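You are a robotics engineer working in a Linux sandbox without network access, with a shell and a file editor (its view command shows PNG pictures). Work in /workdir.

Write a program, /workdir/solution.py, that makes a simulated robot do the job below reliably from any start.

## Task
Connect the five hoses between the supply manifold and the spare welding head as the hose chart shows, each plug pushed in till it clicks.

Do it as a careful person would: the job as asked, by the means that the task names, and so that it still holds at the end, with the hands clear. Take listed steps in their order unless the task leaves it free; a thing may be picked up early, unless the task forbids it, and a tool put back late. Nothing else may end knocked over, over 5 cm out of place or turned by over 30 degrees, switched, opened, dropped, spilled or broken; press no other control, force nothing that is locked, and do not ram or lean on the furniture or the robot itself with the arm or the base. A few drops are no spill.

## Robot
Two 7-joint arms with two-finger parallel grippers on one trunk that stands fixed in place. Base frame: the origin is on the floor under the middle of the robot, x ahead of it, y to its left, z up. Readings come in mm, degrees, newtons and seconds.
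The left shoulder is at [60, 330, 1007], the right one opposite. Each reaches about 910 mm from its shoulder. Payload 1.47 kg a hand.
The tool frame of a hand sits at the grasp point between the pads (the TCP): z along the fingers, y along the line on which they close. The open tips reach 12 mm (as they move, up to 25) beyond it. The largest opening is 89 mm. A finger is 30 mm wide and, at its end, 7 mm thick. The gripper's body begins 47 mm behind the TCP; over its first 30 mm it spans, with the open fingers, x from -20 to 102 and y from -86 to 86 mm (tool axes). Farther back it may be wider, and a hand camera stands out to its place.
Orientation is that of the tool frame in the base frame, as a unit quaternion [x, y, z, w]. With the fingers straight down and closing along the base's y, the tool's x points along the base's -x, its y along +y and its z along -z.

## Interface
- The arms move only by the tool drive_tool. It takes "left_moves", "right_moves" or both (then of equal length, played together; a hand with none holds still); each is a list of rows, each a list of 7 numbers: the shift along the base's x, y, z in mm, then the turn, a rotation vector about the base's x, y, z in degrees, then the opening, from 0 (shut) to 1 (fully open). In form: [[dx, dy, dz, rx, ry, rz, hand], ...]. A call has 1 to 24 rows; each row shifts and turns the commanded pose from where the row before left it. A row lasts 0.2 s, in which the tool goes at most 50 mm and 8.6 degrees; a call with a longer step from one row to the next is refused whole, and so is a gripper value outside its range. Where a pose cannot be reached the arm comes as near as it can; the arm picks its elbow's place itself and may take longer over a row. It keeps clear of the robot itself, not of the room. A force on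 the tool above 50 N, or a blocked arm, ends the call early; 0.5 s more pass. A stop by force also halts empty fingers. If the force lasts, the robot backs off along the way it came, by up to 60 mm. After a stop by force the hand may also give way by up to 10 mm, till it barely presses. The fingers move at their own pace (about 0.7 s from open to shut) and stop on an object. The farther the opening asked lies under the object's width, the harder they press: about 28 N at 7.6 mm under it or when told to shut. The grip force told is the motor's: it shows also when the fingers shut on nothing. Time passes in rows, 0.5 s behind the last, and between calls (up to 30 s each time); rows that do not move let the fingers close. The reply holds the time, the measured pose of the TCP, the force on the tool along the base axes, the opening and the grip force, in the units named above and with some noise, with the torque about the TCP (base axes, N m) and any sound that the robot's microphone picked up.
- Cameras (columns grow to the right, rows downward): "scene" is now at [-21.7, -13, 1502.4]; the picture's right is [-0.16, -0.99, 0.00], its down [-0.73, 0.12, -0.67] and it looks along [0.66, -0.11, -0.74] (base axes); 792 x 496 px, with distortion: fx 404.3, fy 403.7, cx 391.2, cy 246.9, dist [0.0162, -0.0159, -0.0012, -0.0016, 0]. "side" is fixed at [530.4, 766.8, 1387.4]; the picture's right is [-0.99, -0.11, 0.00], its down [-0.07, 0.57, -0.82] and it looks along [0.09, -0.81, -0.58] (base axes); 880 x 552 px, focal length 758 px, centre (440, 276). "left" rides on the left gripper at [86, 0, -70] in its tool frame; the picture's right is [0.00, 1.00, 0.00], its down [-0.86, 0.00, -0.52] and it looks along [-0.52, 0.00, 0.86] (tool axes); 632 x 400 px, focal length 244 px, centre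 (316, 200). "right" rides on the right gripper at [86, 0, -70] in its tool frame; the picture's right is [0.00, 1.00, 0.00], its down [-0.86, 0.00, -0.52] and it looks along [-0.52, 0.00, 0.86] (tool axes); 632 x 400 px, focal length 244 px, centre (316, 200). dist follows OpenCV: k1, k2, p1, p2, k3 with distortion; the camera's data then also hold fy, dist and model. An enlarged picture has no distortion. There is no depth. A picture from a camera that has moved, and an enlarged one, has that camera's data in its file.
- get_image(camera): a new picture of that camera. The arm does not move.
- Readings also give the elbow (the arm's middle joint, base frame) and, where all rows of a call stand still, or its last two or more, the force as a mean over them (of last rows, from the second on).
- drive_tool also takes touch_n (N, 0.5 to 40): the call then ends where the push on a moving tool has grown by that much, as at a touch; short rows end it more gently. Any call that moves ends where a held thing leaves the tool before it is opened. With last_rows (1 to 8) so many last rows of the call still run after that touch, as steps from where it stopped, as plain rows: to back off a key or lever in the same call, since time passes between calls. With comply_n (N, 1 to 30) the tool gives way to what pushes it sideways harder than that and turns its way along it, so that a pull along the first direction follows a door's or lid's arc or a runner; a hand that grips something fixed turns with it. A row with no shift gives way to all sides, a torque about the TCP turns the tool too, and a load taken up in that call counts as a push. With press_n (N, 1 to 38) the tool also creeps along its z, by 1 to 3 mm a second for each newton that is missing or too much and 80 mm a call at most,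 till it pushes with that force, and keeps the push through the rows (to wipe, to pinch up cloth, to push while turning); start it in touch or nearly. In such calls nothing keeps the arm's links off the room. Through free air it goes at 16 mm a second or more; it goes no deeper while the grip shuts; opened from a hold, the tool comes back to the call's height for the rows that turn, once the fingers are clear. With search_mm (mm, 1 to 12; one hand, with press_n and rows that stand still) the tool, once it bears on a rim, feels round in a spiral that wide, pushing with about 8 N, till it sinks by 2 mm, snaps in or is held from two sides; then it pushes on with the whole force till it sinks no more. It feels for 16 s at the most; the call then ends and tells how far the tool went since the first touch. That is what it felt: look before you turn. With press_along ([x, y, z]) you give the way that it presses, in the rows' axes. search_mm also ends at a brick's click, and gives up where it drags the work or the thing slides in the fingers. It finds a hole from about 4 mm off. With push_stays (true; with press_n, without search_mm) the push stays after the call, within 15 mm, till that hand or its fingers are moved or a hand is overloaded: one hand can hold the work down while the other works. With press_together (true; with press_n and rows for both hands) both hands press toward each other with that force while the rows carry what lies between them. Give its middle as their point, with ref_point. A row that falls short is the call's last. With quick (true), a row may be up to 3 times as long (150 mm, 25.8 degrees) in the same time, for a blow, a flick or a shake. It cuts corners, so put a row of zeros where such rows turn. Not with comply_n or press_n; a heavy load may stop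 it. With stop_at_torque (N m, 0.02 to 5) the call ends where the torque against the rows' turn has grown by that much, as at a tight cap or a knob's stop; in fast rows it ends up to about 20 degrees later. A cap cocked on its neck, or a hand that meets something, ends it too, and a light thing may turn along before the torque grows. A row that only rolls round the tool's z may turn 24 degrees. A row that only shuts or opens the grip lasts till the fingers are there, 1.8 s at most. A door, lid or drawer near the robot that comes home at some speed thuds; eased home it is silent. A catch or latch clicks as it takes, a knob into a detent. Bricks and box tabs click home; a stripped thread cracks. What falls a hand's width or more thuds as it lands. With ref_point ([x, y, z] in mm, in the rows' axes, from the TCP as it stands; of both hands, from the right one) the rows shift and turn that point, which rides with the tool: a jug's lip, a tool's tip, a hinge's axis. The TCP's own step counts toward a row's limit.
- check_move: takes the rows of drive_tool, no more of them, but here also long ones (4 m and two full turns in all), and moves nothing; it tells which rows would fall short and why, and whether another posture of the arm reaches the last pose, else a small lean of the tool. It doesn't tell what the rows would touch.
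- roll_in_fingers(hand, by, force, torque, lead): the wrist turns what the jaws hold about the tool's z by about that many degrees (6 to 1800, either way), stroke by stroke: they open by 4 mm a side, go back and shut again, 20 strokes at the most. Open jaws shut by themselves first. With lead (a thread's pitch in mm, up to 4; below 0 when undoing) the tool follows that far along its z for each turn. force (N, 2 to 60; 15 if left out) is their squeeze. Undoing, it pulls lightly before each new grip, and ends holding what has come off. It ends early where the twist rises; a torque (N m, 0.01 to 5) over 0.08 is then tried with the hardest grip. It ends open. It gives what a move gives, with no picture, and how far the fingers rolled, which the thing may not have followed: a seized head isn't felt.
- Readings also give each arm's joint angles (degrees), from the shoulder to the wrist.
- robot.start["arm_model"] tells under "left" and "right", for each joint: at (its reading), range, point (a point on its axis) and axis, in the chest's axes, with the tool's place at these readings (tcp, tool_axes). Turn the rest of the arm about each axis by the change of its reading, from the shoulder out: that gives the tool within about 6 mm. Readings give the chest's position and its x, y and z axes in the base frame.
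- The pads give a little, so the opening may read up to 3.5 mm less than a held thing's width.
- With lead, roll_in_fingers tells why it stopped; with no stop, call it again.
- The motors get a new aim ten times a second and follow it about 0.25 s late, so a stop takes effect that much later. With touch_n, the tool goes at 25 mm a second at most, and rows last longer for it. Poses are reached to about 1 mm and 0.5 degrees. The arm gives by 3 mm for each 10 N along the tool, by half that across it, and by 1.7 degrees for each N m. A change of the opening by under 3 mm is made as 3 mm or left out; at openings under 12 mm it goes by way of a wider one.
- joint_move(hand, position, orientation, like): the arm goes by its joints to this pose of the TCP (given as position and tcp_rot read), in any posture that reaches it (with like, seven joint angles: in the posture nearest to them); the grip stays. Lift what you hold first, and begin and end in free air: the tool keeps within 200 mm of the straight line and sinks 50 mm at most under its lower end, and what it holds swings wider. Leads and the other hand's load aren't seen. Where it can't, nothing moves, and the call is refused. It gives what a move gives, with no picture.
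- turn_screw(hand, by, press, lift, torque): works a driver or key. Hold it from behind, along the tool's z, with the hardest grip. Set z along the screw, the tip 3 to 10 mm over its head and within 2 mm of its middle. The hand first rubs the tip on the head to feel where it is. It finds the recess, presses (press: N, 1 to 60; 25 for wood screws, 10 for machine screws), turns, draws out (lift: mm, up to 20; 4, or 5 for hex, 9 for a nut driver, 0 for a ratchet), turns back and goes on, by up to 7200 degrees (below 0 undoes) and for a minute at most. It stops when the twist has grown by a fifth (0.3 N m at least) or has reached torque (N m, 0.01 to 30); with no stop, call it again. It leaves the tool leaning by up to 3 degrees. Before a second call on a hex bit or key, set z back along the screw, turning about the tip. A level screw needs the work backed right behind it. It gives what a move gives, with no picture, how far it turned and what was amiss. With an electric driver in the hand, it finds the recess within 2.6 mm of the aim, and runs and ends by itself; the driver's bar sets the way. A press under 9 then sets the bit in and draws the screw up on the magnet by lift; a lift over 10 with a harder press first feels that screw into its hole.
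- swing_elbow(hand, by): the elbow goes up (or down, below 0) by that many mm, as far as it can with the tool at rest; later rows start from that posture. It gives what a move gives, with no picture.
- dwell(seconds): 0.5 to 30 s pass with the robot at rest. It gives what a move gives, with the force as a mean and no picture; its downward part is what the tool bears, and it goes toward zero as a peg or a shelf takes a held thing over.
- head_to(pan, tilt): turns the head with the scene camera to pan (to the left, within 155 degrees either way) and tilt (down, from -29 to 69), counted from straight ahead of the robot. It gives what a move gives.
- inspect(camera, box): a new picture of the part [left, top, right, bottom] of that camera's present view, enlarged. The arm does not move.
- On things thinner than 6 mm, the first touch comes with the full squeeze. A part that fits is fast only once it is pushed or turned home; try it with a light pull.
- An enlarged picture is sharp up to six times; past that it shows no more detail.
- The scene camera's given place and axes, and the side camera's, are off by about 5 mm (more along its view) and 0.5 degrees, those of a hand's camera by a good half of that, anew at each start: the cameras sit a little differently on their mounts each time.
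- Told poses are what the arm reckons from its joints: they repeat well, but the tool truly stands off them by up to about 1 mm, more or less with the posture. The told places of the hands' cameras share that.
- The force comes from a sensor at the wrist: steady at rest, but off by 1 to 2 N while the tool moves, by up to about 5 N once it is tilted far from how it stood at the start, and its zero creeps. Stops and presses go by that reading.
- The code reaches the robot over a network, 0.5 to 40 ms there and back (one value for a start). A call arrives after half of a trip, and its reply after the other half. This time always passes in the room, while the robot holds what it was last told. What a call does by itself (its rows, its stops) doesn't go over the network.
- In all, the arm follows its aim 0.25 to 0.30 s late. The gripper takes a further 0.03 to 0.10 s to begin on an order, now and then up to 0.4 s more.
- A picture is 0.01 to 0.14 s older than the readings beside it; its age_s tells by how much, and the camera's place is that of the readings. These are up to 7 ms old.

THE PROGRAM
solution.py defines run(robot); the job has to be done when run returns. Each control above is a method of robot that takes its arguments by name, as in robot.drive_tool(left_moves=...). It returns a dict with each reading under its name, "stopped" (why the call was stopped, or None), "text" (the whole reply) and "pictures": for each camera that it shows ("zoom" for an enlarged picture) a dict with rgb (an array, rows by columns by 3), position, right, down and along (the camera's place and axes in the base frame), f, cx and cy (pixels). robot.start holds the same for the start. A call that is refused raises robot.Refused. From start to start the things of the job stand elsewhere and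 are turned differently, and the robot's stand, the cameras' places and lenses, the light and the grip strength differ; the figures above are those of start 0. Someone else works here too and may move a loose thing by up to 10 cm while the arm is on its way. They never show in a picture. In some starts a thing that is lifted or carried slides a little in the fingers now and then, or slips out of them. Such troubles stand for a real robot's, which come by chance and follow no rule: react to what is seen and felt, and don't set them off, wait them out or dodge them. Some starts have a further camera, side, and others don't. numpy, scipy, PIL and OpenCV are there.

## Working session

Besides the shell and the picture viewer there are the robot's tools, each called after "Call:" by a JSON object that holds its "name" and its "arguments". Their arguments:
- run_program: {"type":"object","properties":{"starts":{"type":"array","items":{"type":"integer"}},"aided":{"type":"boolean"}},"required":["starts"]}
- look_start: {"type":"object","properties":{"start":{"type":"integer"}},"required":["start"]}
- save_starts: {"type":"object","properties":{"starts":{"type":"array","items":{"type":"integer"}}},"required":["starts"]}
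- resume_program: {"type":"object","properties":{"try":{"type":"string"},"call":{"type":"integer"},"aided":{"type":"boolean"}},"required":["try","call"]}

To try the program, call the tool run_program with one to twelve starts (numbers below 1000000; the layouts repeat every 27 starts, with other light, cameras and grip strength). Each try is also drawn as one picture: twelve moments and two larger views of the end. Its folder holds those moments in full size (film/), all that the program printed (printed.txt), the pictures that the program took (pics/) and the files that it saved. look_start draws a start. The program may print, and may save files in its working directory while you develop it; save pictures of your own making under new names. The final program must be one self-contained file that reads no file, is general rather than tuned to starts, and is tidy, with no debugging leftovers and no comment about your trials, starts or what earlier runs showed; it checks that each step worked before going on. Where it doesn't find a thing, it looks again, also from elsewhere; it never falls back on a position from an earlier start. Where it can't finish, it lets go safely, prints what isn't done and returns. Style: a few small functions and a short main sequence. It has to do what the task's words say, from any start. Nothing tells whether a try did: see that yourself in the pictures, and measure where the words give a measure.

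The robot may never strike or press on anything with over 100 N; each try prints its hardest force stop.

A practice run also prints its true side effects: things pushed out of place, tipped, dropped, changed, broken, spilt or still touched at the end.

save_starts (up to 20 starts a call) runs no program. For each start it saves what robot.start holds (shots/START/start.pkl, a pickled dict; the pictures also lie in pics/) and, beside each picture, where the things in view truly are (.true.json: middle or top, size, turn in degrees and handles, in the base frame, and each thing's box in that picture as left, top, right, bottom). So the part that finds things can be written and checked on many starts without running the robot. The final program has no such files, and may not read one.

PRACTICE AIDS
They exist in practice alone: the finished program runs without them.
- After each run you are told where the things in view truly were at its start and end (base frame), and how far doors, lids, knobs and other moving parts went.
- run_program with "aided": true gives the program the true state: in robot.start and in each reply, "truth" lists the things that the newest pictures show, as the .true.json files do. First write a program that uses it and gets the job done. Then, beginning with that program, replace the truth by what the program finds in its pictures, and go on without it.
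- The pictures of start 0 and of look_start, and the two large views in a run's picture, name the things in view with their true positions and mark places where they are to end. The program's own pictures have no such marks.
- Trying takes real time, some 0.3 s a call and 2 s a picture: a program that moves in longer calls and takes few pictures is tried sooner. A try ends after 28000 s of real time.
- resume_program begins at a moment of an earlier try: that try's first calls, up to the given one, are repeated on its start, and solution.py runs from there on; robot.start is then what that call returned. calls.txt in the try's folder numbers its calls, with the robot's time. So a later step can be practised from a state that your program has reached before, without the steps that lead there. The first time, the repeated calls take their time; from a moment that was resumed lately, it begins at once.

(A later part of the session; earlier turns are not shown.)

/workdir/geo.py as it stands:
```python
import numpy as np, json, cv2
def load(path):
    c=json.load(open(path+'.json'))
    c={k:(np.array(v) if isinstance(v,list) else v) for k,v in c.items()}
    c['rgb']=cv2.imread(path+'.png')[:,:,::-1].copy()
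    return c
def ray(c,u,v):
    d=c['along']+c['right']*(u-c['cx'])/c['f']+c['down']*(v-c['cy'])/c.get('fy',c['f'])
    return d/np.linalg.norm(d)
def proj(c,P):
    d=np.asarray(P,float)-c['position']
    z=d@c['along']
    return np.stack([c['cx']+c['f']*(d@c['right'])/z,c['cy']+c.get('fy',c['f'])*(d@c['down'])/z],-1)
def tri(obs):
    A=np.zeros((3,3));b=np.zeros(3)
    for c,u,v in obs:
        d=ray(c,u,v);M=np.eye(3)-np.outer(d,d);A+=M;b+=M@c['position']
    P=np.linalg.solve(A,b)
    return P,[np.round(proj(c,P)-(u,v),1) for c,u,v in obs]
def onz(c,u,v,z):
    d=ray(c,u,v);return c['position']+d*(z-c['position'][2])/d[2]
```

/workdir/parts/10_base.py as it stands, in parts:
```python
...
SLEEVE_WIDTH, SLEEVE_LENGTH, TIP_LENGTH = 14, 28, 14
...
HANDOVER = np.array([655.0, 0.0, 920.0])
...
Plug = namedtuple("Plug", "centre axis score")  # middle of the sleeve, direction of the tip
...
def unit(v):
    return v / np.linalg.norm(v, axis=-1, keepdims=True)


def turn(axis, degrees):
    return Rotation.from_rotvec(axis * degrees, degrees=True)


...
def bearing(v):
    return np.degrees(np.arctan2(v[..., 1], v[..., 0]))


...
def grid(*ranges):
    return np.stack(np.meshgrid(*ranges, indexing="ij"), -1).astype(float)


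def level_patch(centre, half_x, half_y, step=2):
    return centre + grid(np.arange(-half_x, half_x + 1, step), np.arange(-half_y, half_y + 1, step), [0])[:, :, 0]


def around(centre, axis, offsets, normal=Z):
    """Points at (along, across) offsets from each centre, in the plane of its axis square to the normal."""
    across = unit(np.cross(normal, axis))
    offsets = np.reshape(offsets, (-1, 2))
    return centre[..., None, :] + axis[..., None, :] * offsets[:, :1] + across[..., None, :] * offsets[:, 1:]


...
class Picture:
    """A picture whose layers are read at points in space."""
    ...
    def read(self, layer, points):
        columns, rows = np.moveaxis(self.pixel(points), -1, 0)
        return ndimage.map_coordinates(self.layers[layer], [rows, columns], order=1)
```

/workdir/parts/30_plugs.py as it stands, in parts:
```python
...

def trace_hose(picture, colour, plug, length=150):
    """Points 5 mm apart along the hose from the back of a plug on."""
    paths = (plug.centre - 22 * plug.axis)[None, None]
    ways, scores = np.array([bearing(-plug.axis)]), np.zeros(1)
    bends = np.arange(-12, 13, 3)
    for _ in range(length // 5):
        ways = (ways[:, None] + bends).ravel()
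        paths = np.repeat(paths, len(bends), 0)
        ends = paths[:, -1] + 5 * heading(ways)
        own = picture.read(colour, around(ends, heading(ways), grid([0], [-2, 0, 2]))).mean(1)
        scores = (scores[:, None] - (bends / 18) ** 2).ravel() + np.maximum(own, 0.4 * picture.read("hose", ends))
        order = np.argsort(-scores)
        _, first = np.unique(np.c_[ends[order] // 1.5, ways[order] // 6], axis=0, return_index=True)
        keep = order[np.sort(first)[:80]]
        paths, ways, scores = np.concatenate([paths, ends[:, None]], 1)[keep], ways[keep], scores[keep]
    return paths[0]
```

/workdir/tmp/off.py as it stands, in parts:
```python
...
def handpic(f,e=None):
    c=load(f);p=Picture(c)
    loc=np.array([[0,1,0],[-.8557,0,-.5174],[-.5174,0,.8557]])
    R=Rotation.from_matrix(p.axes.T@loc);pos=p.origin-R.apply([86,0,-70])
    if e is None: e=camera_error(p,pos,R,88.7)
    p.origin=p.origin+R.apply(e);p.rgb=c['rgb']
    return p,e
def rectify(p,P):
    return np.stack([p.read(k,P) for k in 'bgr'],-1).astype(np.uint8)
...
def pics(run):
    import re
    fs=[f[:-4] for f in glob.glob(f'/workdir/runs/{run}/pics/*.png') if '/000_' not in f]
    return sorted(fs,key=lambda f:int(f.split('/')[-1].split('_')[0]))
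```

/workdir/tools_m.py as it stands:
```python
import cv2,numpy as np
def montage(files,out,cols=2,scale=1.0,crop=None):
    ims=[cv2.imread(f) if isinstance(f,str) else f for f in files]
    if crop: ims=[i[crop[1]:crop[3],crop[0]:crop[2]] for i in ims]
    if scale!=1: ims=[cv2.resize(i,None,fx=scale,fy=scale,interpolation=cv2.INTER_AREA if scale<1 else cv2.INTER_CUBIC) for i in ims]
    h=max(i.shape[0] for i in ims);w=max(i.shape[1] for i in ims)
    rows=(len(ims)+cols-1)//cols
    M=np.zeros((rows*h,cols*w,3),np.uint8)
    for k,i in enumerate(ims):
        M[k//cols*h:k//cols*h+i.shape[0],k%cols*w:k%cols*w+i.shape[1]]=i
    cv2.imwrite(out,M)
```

View /workdir/tmp/a.png

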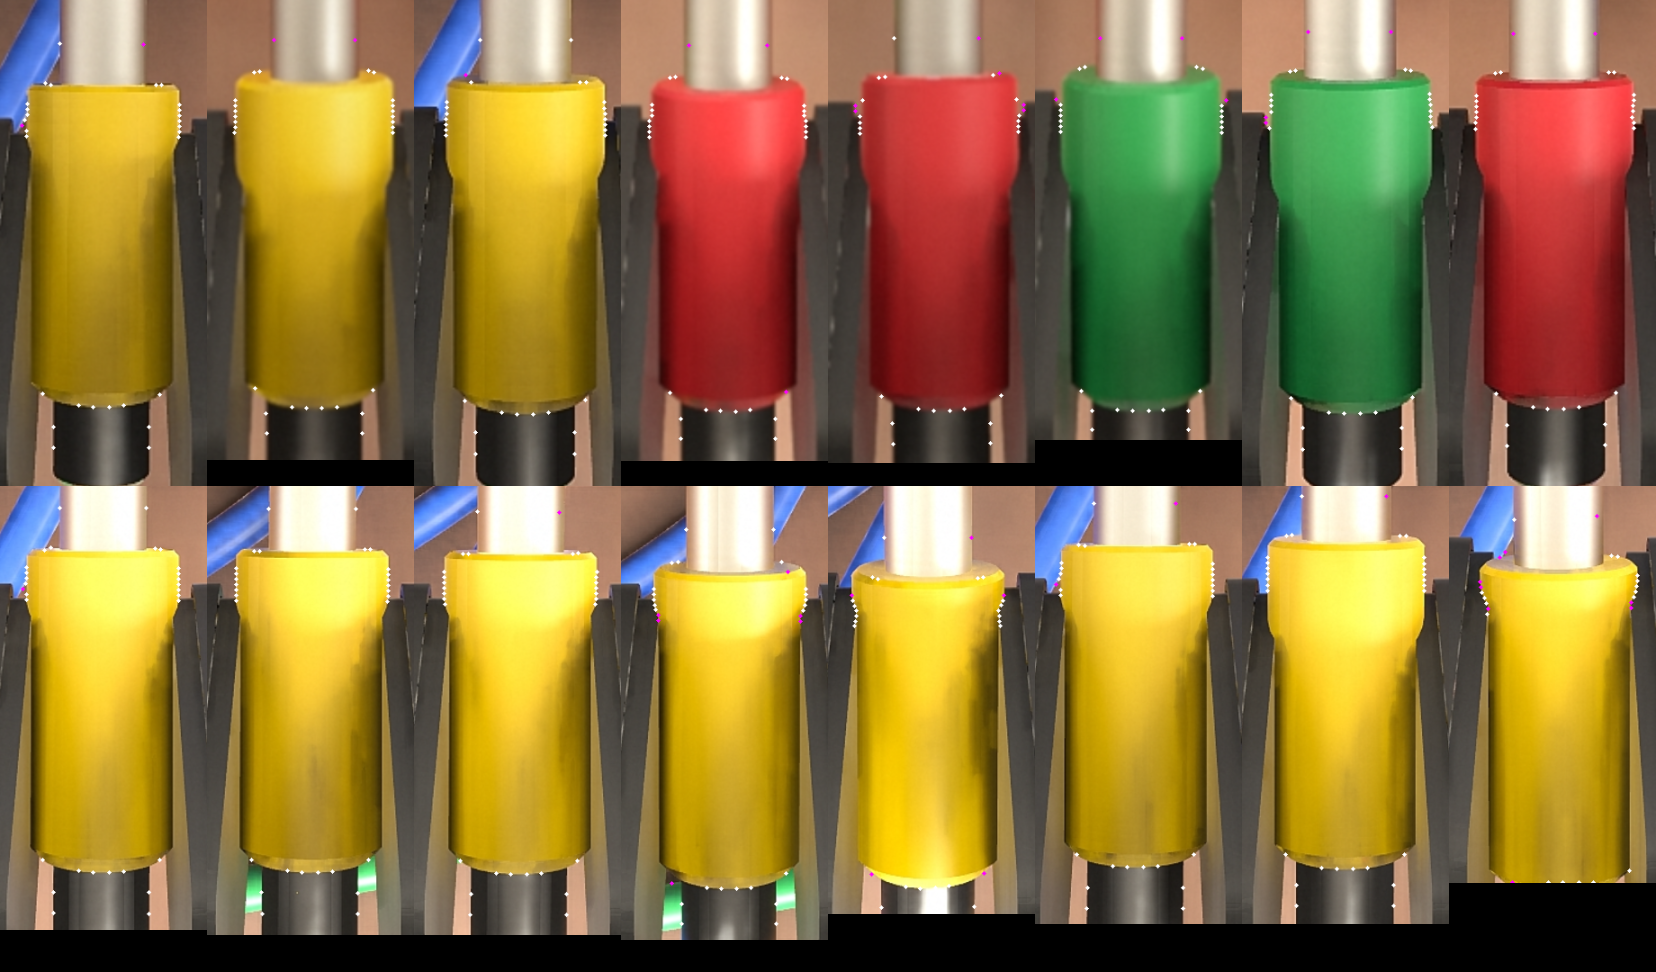

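```bash
cd /workdir && mkdir -p old && cp -r parts old/parts_v1 && python3 - <<'E'
import re
p='parts/30_plugs.py'; s=open(p).read()
trace=s[s.index('def trace_hose'):]
new='''

def find_plugs(pictures, colour, points, axes):
    """Plugs of a colour on a grid of points (2 mm apart in each level) and along any of the axes, best first."""
    blob = np.min([ndimage.gaussian_filter(picture.read(colour, points), 2.2, axes=(0, 1)) for picture in pictures], 0)
    peaks = points[(blob > 0.7) & (blob > ndimage.maximum_filter(blob, 5) - 0.03)
                   & (ndimage.uniform_filter(blob, 25, axes=(0, 1)) < 0.55)]
    peaks = peaks[::len(peaks) * len(axes) // 100000 + 1]
    centres, axes = np.broadcast_arrays(peaks[:, None], axes)
    parts = [(colour, [-11, -6, 0, 6, 11], [-5.5, -5, 0, 5, 5.5], 0.6), (colour, [-8, 0, 8], [-10.5, 10.5], -0.35),
             ("metal", [19, 22, 25], [0], 0.15), ("metal", [-18], [0], 0.1), (colour, [-20, 20], [-7.5, 7.5], -0.25),
             (colour, [-27, -32, -37], [-1.5, 1.5], 0.2), (colour, [33, 38], [-1.5, 1.5], -0.2)]
    scores = np.mean([sum(weight * picture.read(layer, around(centres, axes, grid(along, across), picture.origin - centres)).mean(-1)
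                          for layer, along, across, weight in parts) for picture in pictures], 0)
    plugs = []
    while scores.size and scores.max() > 0.72:
        i, j = np.unravel_index(scores.argmax(), scores.shape)
        plugs.append(Plug(centres[i, j], axes[i, j], scores[i, j]))
        scores[np.linalg.norm(peaks - peaks[i], axis=1) < 12] = 0
    return plugs


def fit_sleeve(pictures, colour, plug, gripped=False):
    """The plug moved till its sleeve fits the outline in the pictures; the score is the share of edges that agree.

    Fingers leave only the sleeve's front and its two rims in sight, so a gripped plug is shifted but not turned.
    """
    sides = [(along, 7.03 * side, 0, 0, side) for along in np.linspace(10 if gripped else -11, 12.5, 7) for side in (1, -1)]
    rims = [(14 * end, across * side, np.sqrt(6.4 ** 2 - across ** 2), end, 0)
            for end, across in ((1, 5), (1, 5.5), (-1, 5.3), (-1, 2), (-1, 0.7)) for side in (1, -1)]
    along, aside, height, end, side = np.array(sides + rims).T[..., None]
    origins = np.array([picture.origin for picture in pictures])[:, None]
    centre, axis = plug.centre, plug.axis
    for reach, layers in ((6, [colour]), (3, [colour]), (1.2, "rgb"), (0.6, "rgb"), (0.6, "rgb")):
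        across = unit(np.cross(origins - centre, axis))
        points, outward = centre + along * axis + aside * across, end * axis + side * across
        points = points + height * np.sign(dot(points - origins, outward)) * np.cross(axis, across)
        steps = np.arange(-reach, reach, 0.02)
        lines = points[:, :, None] + steps[:, None] * outward[:, :, None]
        profiles = [[picture.read(layer, line) for picture, line in zip(pictures, lines)] for layer in layers]
        slopes = ndimage.gaussian_filter1d(profiles, 8 * reach, order=1, mode="nearest")
        shifts = steps[(np.linalg.norm(slopes, axis=0) if layers == "rgb" else -slopes[0]).argmax(-1), None]
        rays = unit(points - origins)
        normals = outward - dot(outward, rays) * rays
        effect = np.concatenate([normals, along / 14 * normals * (not gripped)], -1).reshape(-1, 6)
        wanted = (shifts * dot(outward, normals)).ravel()
        change = np.zeros(6)
        for strictness in range(8):
            weighted = effect.T / (1 + ((effect @ change - wanted) / reach * strictness) ** 2)
            change = np.linalg.solve(weighted @ effect + 0.01 * reach ** 2 * np.eye(6), weighted @ wanted)
        centre, axis = centre + change[:3], unit(axis + change[3:] / 14)
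    return Plug(centre, axis, np.mean(abs(effect @ change - wanted) < 0.3))


def seat_gap(picture, colour, mouth, axis):
    """How far the plug in a port stands out from its seat, seen from above; None if the port is empty."""
    view = picture.origin - mouth
    backs = around(mouth - SLEEVE_LENGTH * axis, axis, grid(np.arange(-13, 3, 0.2), np.arange(-3, 3.1, 0.5)), view)
    body, inside, outside = (picture.read(colour, around(backs, axis, grid(along, [-5.7, 5.7]), view)).mean(-1)
                             for along in ([6, 11, 16, 21], [0.3, 0.7, 1.5, 3], [-0.3, -0.7, -1.5, -3]))
    scores = body * (inside - outside)
    return (mouth - backs[scores.argmax()]) @ axis - SLEEVE_LENGTH if scores.max() > 0.3 else None


'''
open(p,'w').write(new+trace)
p='parts/10_base.py'; s=open(p).read()
s=s.replace('''def turn(axis''','''def dot(a, b):
    return (a * b).sum(-1, keepdims=True)


def turn(axis''')
s=s.replace('''def level_patch(centre, half_x, half_y, step=2):
    return centre + grid(np.arange(-half_x, half_x + 1, step), np.arange(-half_y, half_y + 1, step), [0])[:, :, 0]
''','''def level_patch(centre, half_x, half_y, step=2):
    return centre + grid(np.arange(-half_x, half_x + 1, step), np.arange(-half_y, half_y + 1, step), [0])[:, :, 0]
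''')
open(p,'w').write(s)
E
python3 -c "import scipy;print(scipy.__version__)"
cat > tmp/f.py <<'E'
from off import *
import time
np.set_printoptions(precision=2,suppress=True,linewidth=200)
P=pics('014_start0')
E={'l':np.array([-0.5,1.25,-0.75]),'r':np.array([2.25,0,-1.75])}
def show(p,T): 
    c=p.centre+6*p.axis; print(' | yaw %5.1f sc %.2f'%(bearing(p.axis),p.score),'err %5.1f %5.1f %5.1f'%tuple(c-T[:3]),'tilt %5.1f'%(90+np.degrees(np.arcsin(p.axis[2]))-T[3]),end='')
air=[((12,13),'l','yellow',(664,4,917,90),-2),((18,19),'r','yellow',(663,-2,916,88),2),((24,25),'l','yellow',(667,-13,912,89),-5),((38,39),'r','red',(662,26,922.5,85),10),((49,50),'r','red',(665,1,922,92),0),((55,56),'r','green',(661,0,915,85),1),((61,62),'l','green',(665,2.5,909,78),-1),((73,74),'r','red',(664,5,885.5,58.5),3),((81,82),'l','red',(659,-33.5,874,77),-20),((44,45),'l','red',(655,10,894,59),20)]
space=HANDOVER+grid(np.arange(-50,41,2),np.arange(-80,81,2),np.arange(-90,41,3))
axes=Rotation.from_euler('yz',grid(np.arange(-15,61,15),np.arange(-60,61,7.5)).reshape(-1,2),degrees=True).apply(X)
for ks,h,c,T,yaw in air:
    ps=[handpic(P[k],E[h])[0] for k in ks]
    t=time.time();F=find_plugs(ps,c,space,axes)
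    print('\n',ks,h,'%.1fs'%(time.time()-t),len(F),end='')
    for f in F[:2]: show(f,T);show(fit_sleeve(ps,c,f),T)
hand=[(P[k],h,c,T) for k,h,c,T in [(14,'l','yellow',(681,125,795,87)),(20,'r','yellow',(681,-209,800,91)),(26,'l','yellow',(682,125,799,90)),(40,'r','red',(681,-111,798,91)),(51,'r','red',(681,-112,800,87)),(57,'r','green',(680,-161,802,93)),(63,'l','green',(681,317,802,92)),(83,'l','red',(681,221,798,90))]]
Q=pics('015_start0');R=pics('016_start0')
Q=Q[-10:];R=R[-8:]
hand+=[(Q[k],'l','yellow',T) for k,T in ((2,(681,125,795,87)),(3,(701,124,794,89)),(5,(697,124,802,89)),(7,(699,126,800,97)),(9,(699,122,802,90)))]
hand+=[(R[k],'l','yellow',T) for k,T in ((2,(681,125,794,87)),(4,(690,124,798,90)),(6,(684,125,798,91)))]
for k,h,c,T in hand:
    p=handpic(k,E[h])[0];d=[]
    print('\n',k[-25:],h,end='')
    for dx,dz in ((0,0),(4,-4),(-4,4)): show(fit_sleeve([p],c,Plug(np.array([T[0]-6+dx,T[1],T[2]+dz]),turn(Y,90-T[3]).apply(X),0),True),T)
E
python3 tmp/f.py
```

```text
1.16.1

 (12, 13) l 0.1s 3 | yaw   0.0 sc 1.04 err  -1.0   0.0   0.0 tilt   0.0 | yaw  -2.0 sc 1.00 err  -0.6   0.1   2.0 tilt   0.4 | yaw   0.0 sc 0.92 err  -1.2   2.0  13.6 tilt  15.0 | yaw  -2.0 sc 1.00 err  -0.6   0.2   2.0 tilt   0.5
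 (18, 19) r 0.1s 3 | yaw   0.0 sc 1.04 err   2.0  -2.0  -2.0 tilt   2.0 | yaw   1.8 sc 0.96 err   1.0  -0.8  -0.5 tilt   0.8 | yaw   0.0 sc 0.80 err  -2.0  -2.0  10.0 tilt   2.0 | yaw   1.8 sc 0.96 err   1.0  -0.8  -0.6 tilt   0.7
 (24, 25) l 0.1s 3 | yaw  -7.5 sc 1.05 err  -2.1   0.2  -1.0 tilt   1.0 | yaw  -5.7 sc 0.81 err   0.1   0.1  -1.0 tilt  -0.6 | yaw  -7.5 sc 0.77 err  -2.1  -1.8 -13.0 tilt   1.0 | yaw  -5.7 sc 0.83 err   0.1   0.1  -1.0 tilt  -0.5
 (38, 39) r 0.1s 1 | yaw   7.5 sc 1.02 err   0.9  -1.2   0.5 tilt   5.0 | yaw  10.8 sc 0.85 err   1.4  -0.3  -1.2 tilt  -3.2
 (49, 50) r 0.1s 2 | yaw   0.0 sc 1.05 err   0.0  -1.0   1.0 tilt  -2.0 | yaw  -0.3 sc 0.79 err   0.5  -0.2  -1.1 tilt   0.9 | yaw   7.5 sc 0.84 err  -0.3   3.8 -15.6 tilt -17.0 | yaw   7.2 sc 0.69 err   0.6   1.7  -6.8 tilt -20.9
 (55, 56) r 0.1s 2 | yaw  -7.5 sc 1.01 err  -2.3  -0.8   3.6 tilt  20.0 | yaw  -0.1 sc 0.85 err   0.7  -0.8   0.1 tilt  -0.6 | yaw   0.0 sc 0.95 err   1.8   2.0 -11.6 tilt -10.0 | yaw   0.7 sc 0.60 err   1.2   2.1  -8.0 tilt  -6.8
 (61, 62) l 0.1s 3 | yaw   0.0 sc 1.05 err  -0.2  -0.5  -5.6 tilt  -3.0 | yaw  -1.6 sc 0.81 err   0.9  -0.5  -2.9 tilt  -2.4 | yaw   0.0 sc 0.84 err   3.8  -2.5 -17.6 tilt  -3.0 | yaw  -1.6 sc 0.81 err   0.9  -0.5  -2.9 tilt  -2.3
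 (73, 74) r 0.1s 1 | yaw   0.0 sc 1.04 err   2.2  -3.0   1.5 tilt   1.5 | yaw   2.5 sc 0.85 err   2.9  -1.7   1.2 tilt   0.7
 (81, 82) l 0.0s 1 | yaw -22.5 sc 1.05 err   1.4  -0.7  -3.6 tilt  -2.0 | yaw -21.5 sc 0.83 err   1.1   0.0  -0.9 tilt  -1.1
 (44, 45) l 0.1s 4 | yaw  15.0 sc 1.02 err   1.0   1.3  -4.0 tilt   1.0 | yaw  12.1 sc 0.83 err   2.1   0.4  -0.2 tilt  -3.3 | yaw  15.0 sc 0.95 err  -1.0   1.3   8.0 tilt   1.0 | yaw  13.6 sc 0.75 err   2.1   0.6   0.6 tilt   2.5
 /014_start0/pics/062_zoom l | yaw   0.0 sc 0.92 err  -0.3   0.1  -1.1 tilt   0.0 | yaw   0.0 sc 0.92 err  -0.3   0.1  -1.1 tilt   0.0 | yaw   0.0 sc 0.92 err  -0.3   0.1  -1.1 tilt   0.0
 /014_start0/pics/143_zoom r | yaw   0.0 sc 0.92 err   0.3  -0.2  -0.9 tilt   0.0 | yaw   0.0 sc 0.92 err   0.3  -0.2  -0.9 tilt   0.0 | yaw   0.0 sc 0.92 err   0.3  -0.2  -0.9 tilt   0.0
 /014_start0/pics/217_zoom l | yaw   0.0 sc 0.88 err   0.1  -0.6  -0.1 tilt   0.0 | yaw   0.0 sc 0.83 err  -0.8  -0.6  -2.6 tilt   0.0 | yaw   0.0 sc 0.88 err   0.1  -0.6  -0.1 tilt   0.0
 /014_start0/pics/307_zoom r | yaw   0.0 sc 0.92 err  -0.2  -0.2  -1.2 tilt   0.0 | yaw   0.0 sc 0.92 err  -0.2  -0.2  -1.2 tilt   0.0 | yaw   0.0 sc 0.92 err  -0.2  -0.2  -1.2 tilt   0.0
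 /014_start0/pics/398_zoom r | yaw   0.0 sc 0.92 err  -0.2  -0.6  -2.2 tilt   0.0 | yaw   0.0 sc 0.92 err  -0.2  -0.6  -2.1 tilt   0.0 | yaw   0.0 sc 0.92 err  -0.2  -0.6  -2.1 tilt   0.0
 /014_start0/pics/441_zoom r | yaw   0.0 sc 0.83 err   0.2  -0.2  -1.3 tilt   0.0 | yaw   0.0 sc 0.83 err   0.2  -0.2  -1.3 tilt   0.0 | yaw   0.0 sc 0.83 err   0.2  -0.2  -1.3 tilt   0.0
 /014_start0/pics/486_zoom l | yaw   0.0 sc 0.88 err   0.0  -0.3  -1.1 tilt   0.0 | yaw   0.0 sc 0.88 err   0.0  -0.3  -1.1 tilt   0.0 | yaw   0.0 sc 0.88 err   0.0  -0.3  -1.1 tilt   0.0
 /014_start0/pics/585_zoom l | yaw   0.0 sc 0.92 err   0.3  -0.1  -0.4 tilt   0.0 | yaw   0.0 sc 0.92 err   0.3  -0.1  -0.4 tilt   0.0 | yaw   0.0 sc 0.92 err   0.3  -0.1  -0.4 tilt   0.0
 /015_start0/pics/067_zoom l | yaw   0.0 sc 0.92 err   0.0   0.1  -0.9 tilt   0.0 | yaw   0.0 sc 0.92 err   0.0   0.1  -0.9 tilt   0.0 | yaw   0.0 sc 0.92 err   0.0   0.1  -0.9 tilt   0.0
 /015_start0/pics/094_zoom l | yaw   0.0 sc 0.96 err  -0.4  -0.1  -1.2 tilt   0.0 | yaw   0.0 sc 0.96 err  -0.4  -0.1  -1.2 tilt   0.0 | yaw   0.0 sc 0.96 err  -0.4  -0.1  -1.2 tilt   0.0
 /015_start0/pics/120_zoom l | yaw   0.0 sc 0.92 err  -0.3  -0.1  -1.9 tilt   0.0 | yaw   0.0 sc 0.92 err  -0.3  -0.1  -1.9 tilt   0.0 | yaw   0.0 sc 0.92 err  -0.3  -0.1  -1.9 tilt   0.0
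 /015_start0/pics/140_zoom l | yaw   0.0 sc 0.92 err  -0.4  -0.4  -0.7 tilt   0.0 | yaw   0.0 sc 0.92 err  -0.4  -0.4  -0.7 tilt   0.0 | yaw   0.0 sc 0.92 err  -0.4  -0.4  -0.7 tilt   0.0
 /015_start0/pics/167_zoom l | yaw   0.0 sc 0.83 err  -2.5   0.5  -7.0 tilt   0.0 | yaw   0.0 sc 0.83 err  -2.6   0.4  -7.1 tilt   0.0 | yaw   0.0 sc 0.79 err  -1.9   0.4  -5.6 tilt   0.0
 /016_start0/pics/068_zoom l | yaw   0.0 sc 0.92 err   0.1   0.2  -0.1 tilt   0.0 | yaw   0.0 sc 0.92 err   0.1   0.2  -0.1 tilt   0.0 | yaw   0.0 sc 0.92 err   0.1   0.2  -0.1 tilt   0.0
 /016_start0/pics/079_zoom l | yaw   0.0 sc 0.92 err  -0.0   0.1  -0.3 tilt   0.0 | yaw   0.0 sc 0.92 err   0.0   0.1  -0.3 tilt   0.0 | yaw   0.0 sc 0.92 err  -0.0   0.1  -0.3 tilt   0.0
 /016_start0/pics/090_zoom l | yaw   0.0 sc 0.62 err  -0.3  -0.4  -5.0 tilt   0.0 | yaw   0.0 sc 0.62 err  -0.3  -0.4  -5.0 tilt   0.0 | yaw   0.0 sc 0.67 err  -0.3  -0.4  -5.1 tilt   0.0
```

```bash
cd /workdir && cat > tmp/f.py <<'E'
from off import *
ims=[]
for s in (2,3,4,7,8,14,17,19):
    P=pics(f'012_start{s}')
    if s==2: print([p.split('/')[-1] for p in P])
    Zs=[Picture(load(p)) for p in P if p.endswith('zoom') and load(p)['position'][2]>1400][:2]
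    pts=grid(np.arange(960,430,-1.5),np.arange(560,-560,-1.5),[743])[:,:,0]
    a,b=[rectify(z,pts) for z in Zs]
    h=a.shape[1]//2
    ims.append(np.concatenate([a[:,:h],b[:,h:]],1))
montage(ims,'tmp/a.png',2,1.1)
E
rm -f tmp/a.png; python3 tmp/f.py
```

```text
['008_scene', '009_zoom', '010_zoom', '012_left', '013_zoom', '016_left', '020_right', '021_zoom', '023_right', '026_right']
```

View /workdir/tmp/a.png

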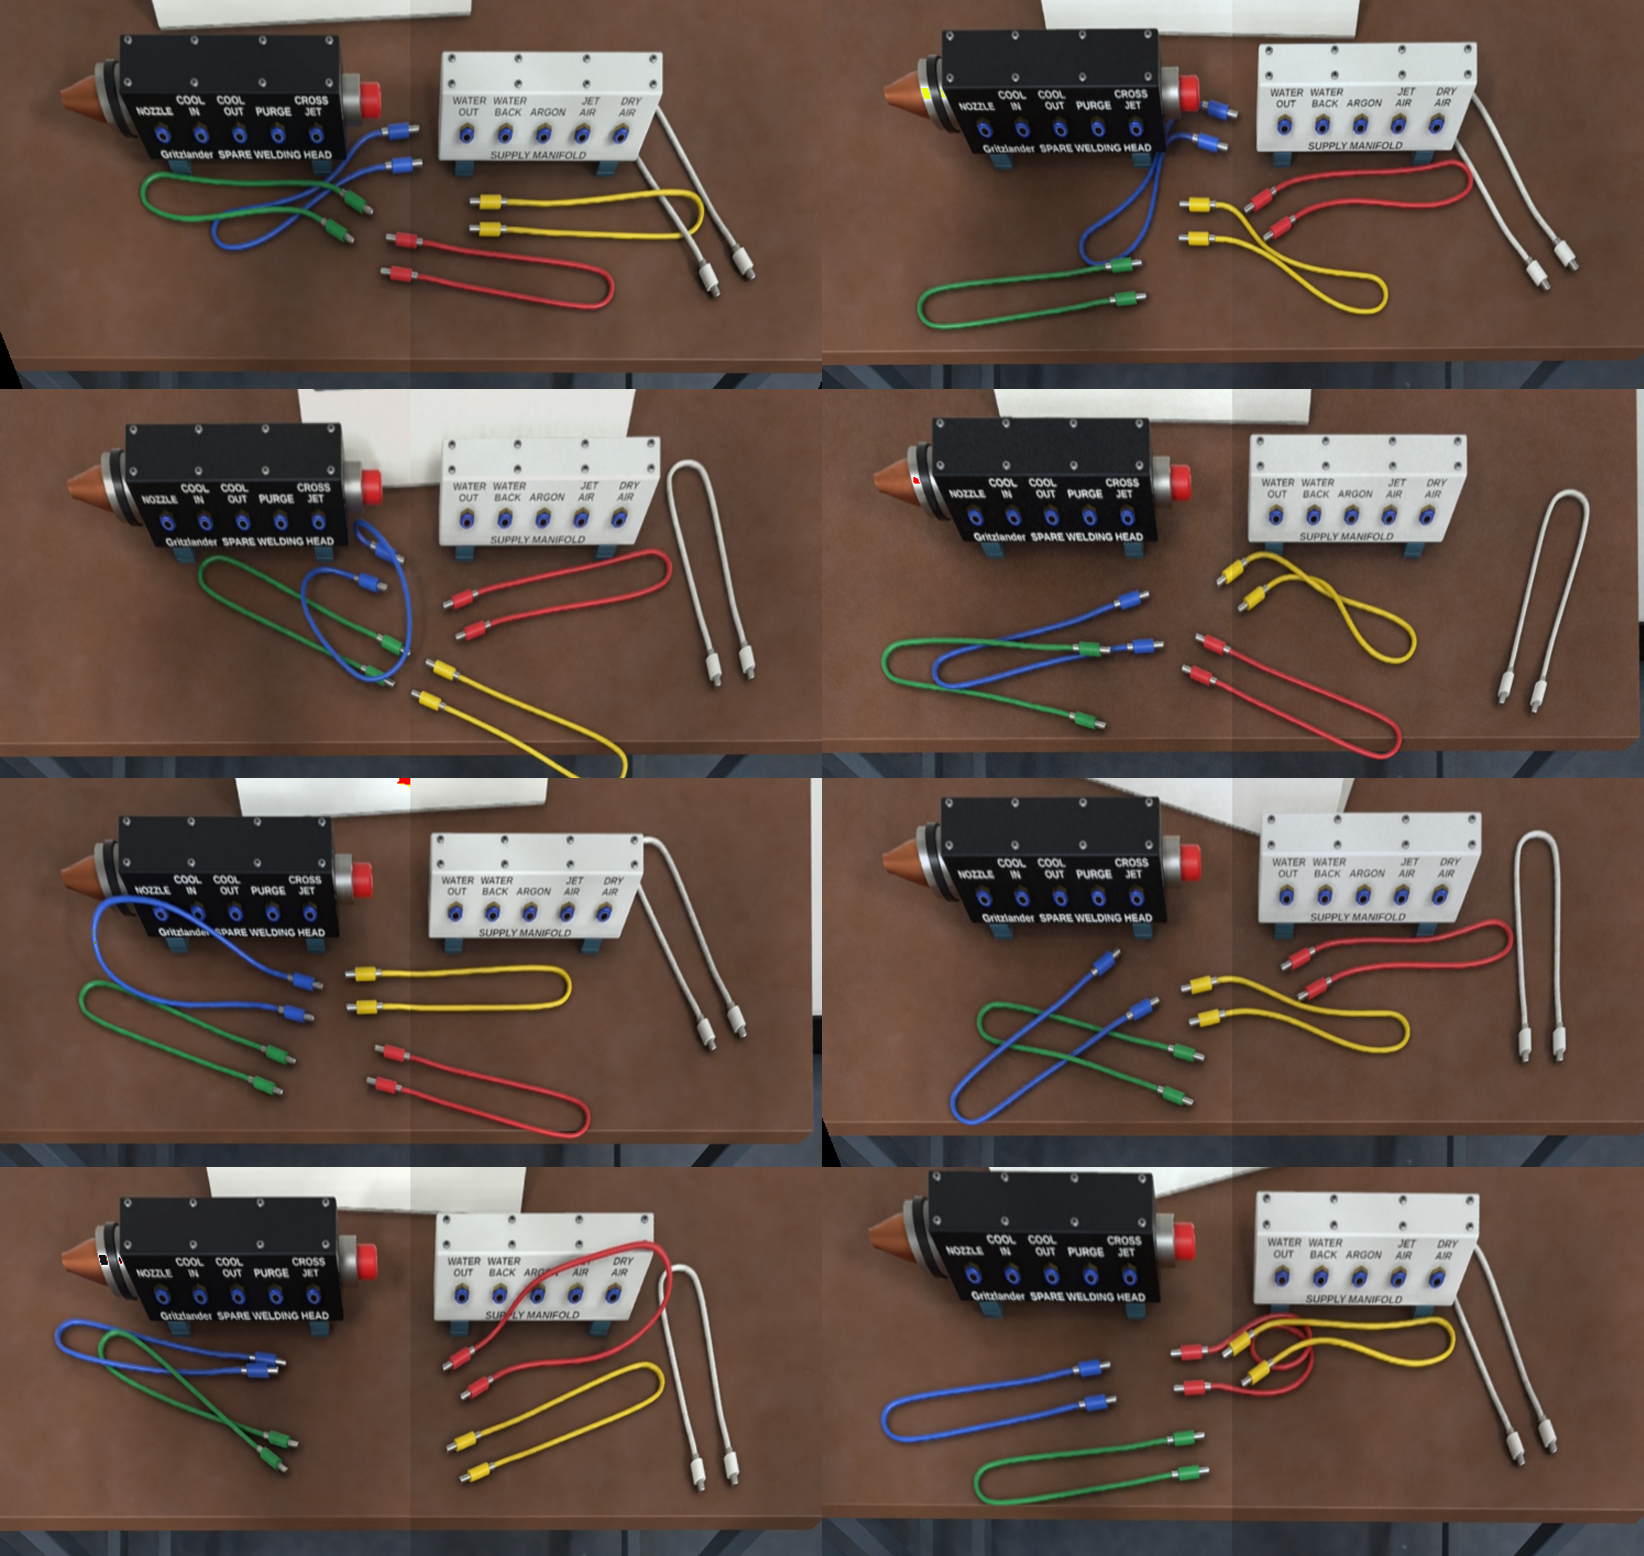

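```bash
cd /workdir && cat > tmp/f.py <<'E'
from off import *
P=pics('014_start0')
montage([P[3]+'.png',P[6]+'.png',P[66]+'.png',P[69]+'.png'],'tmp/a.png',2,1.2)
print(load(P[3])['position'])
E
rm -f tmp/a.png; python3 tmp/f.py
```

```text
[ 609.   221.7 1027.8]
```

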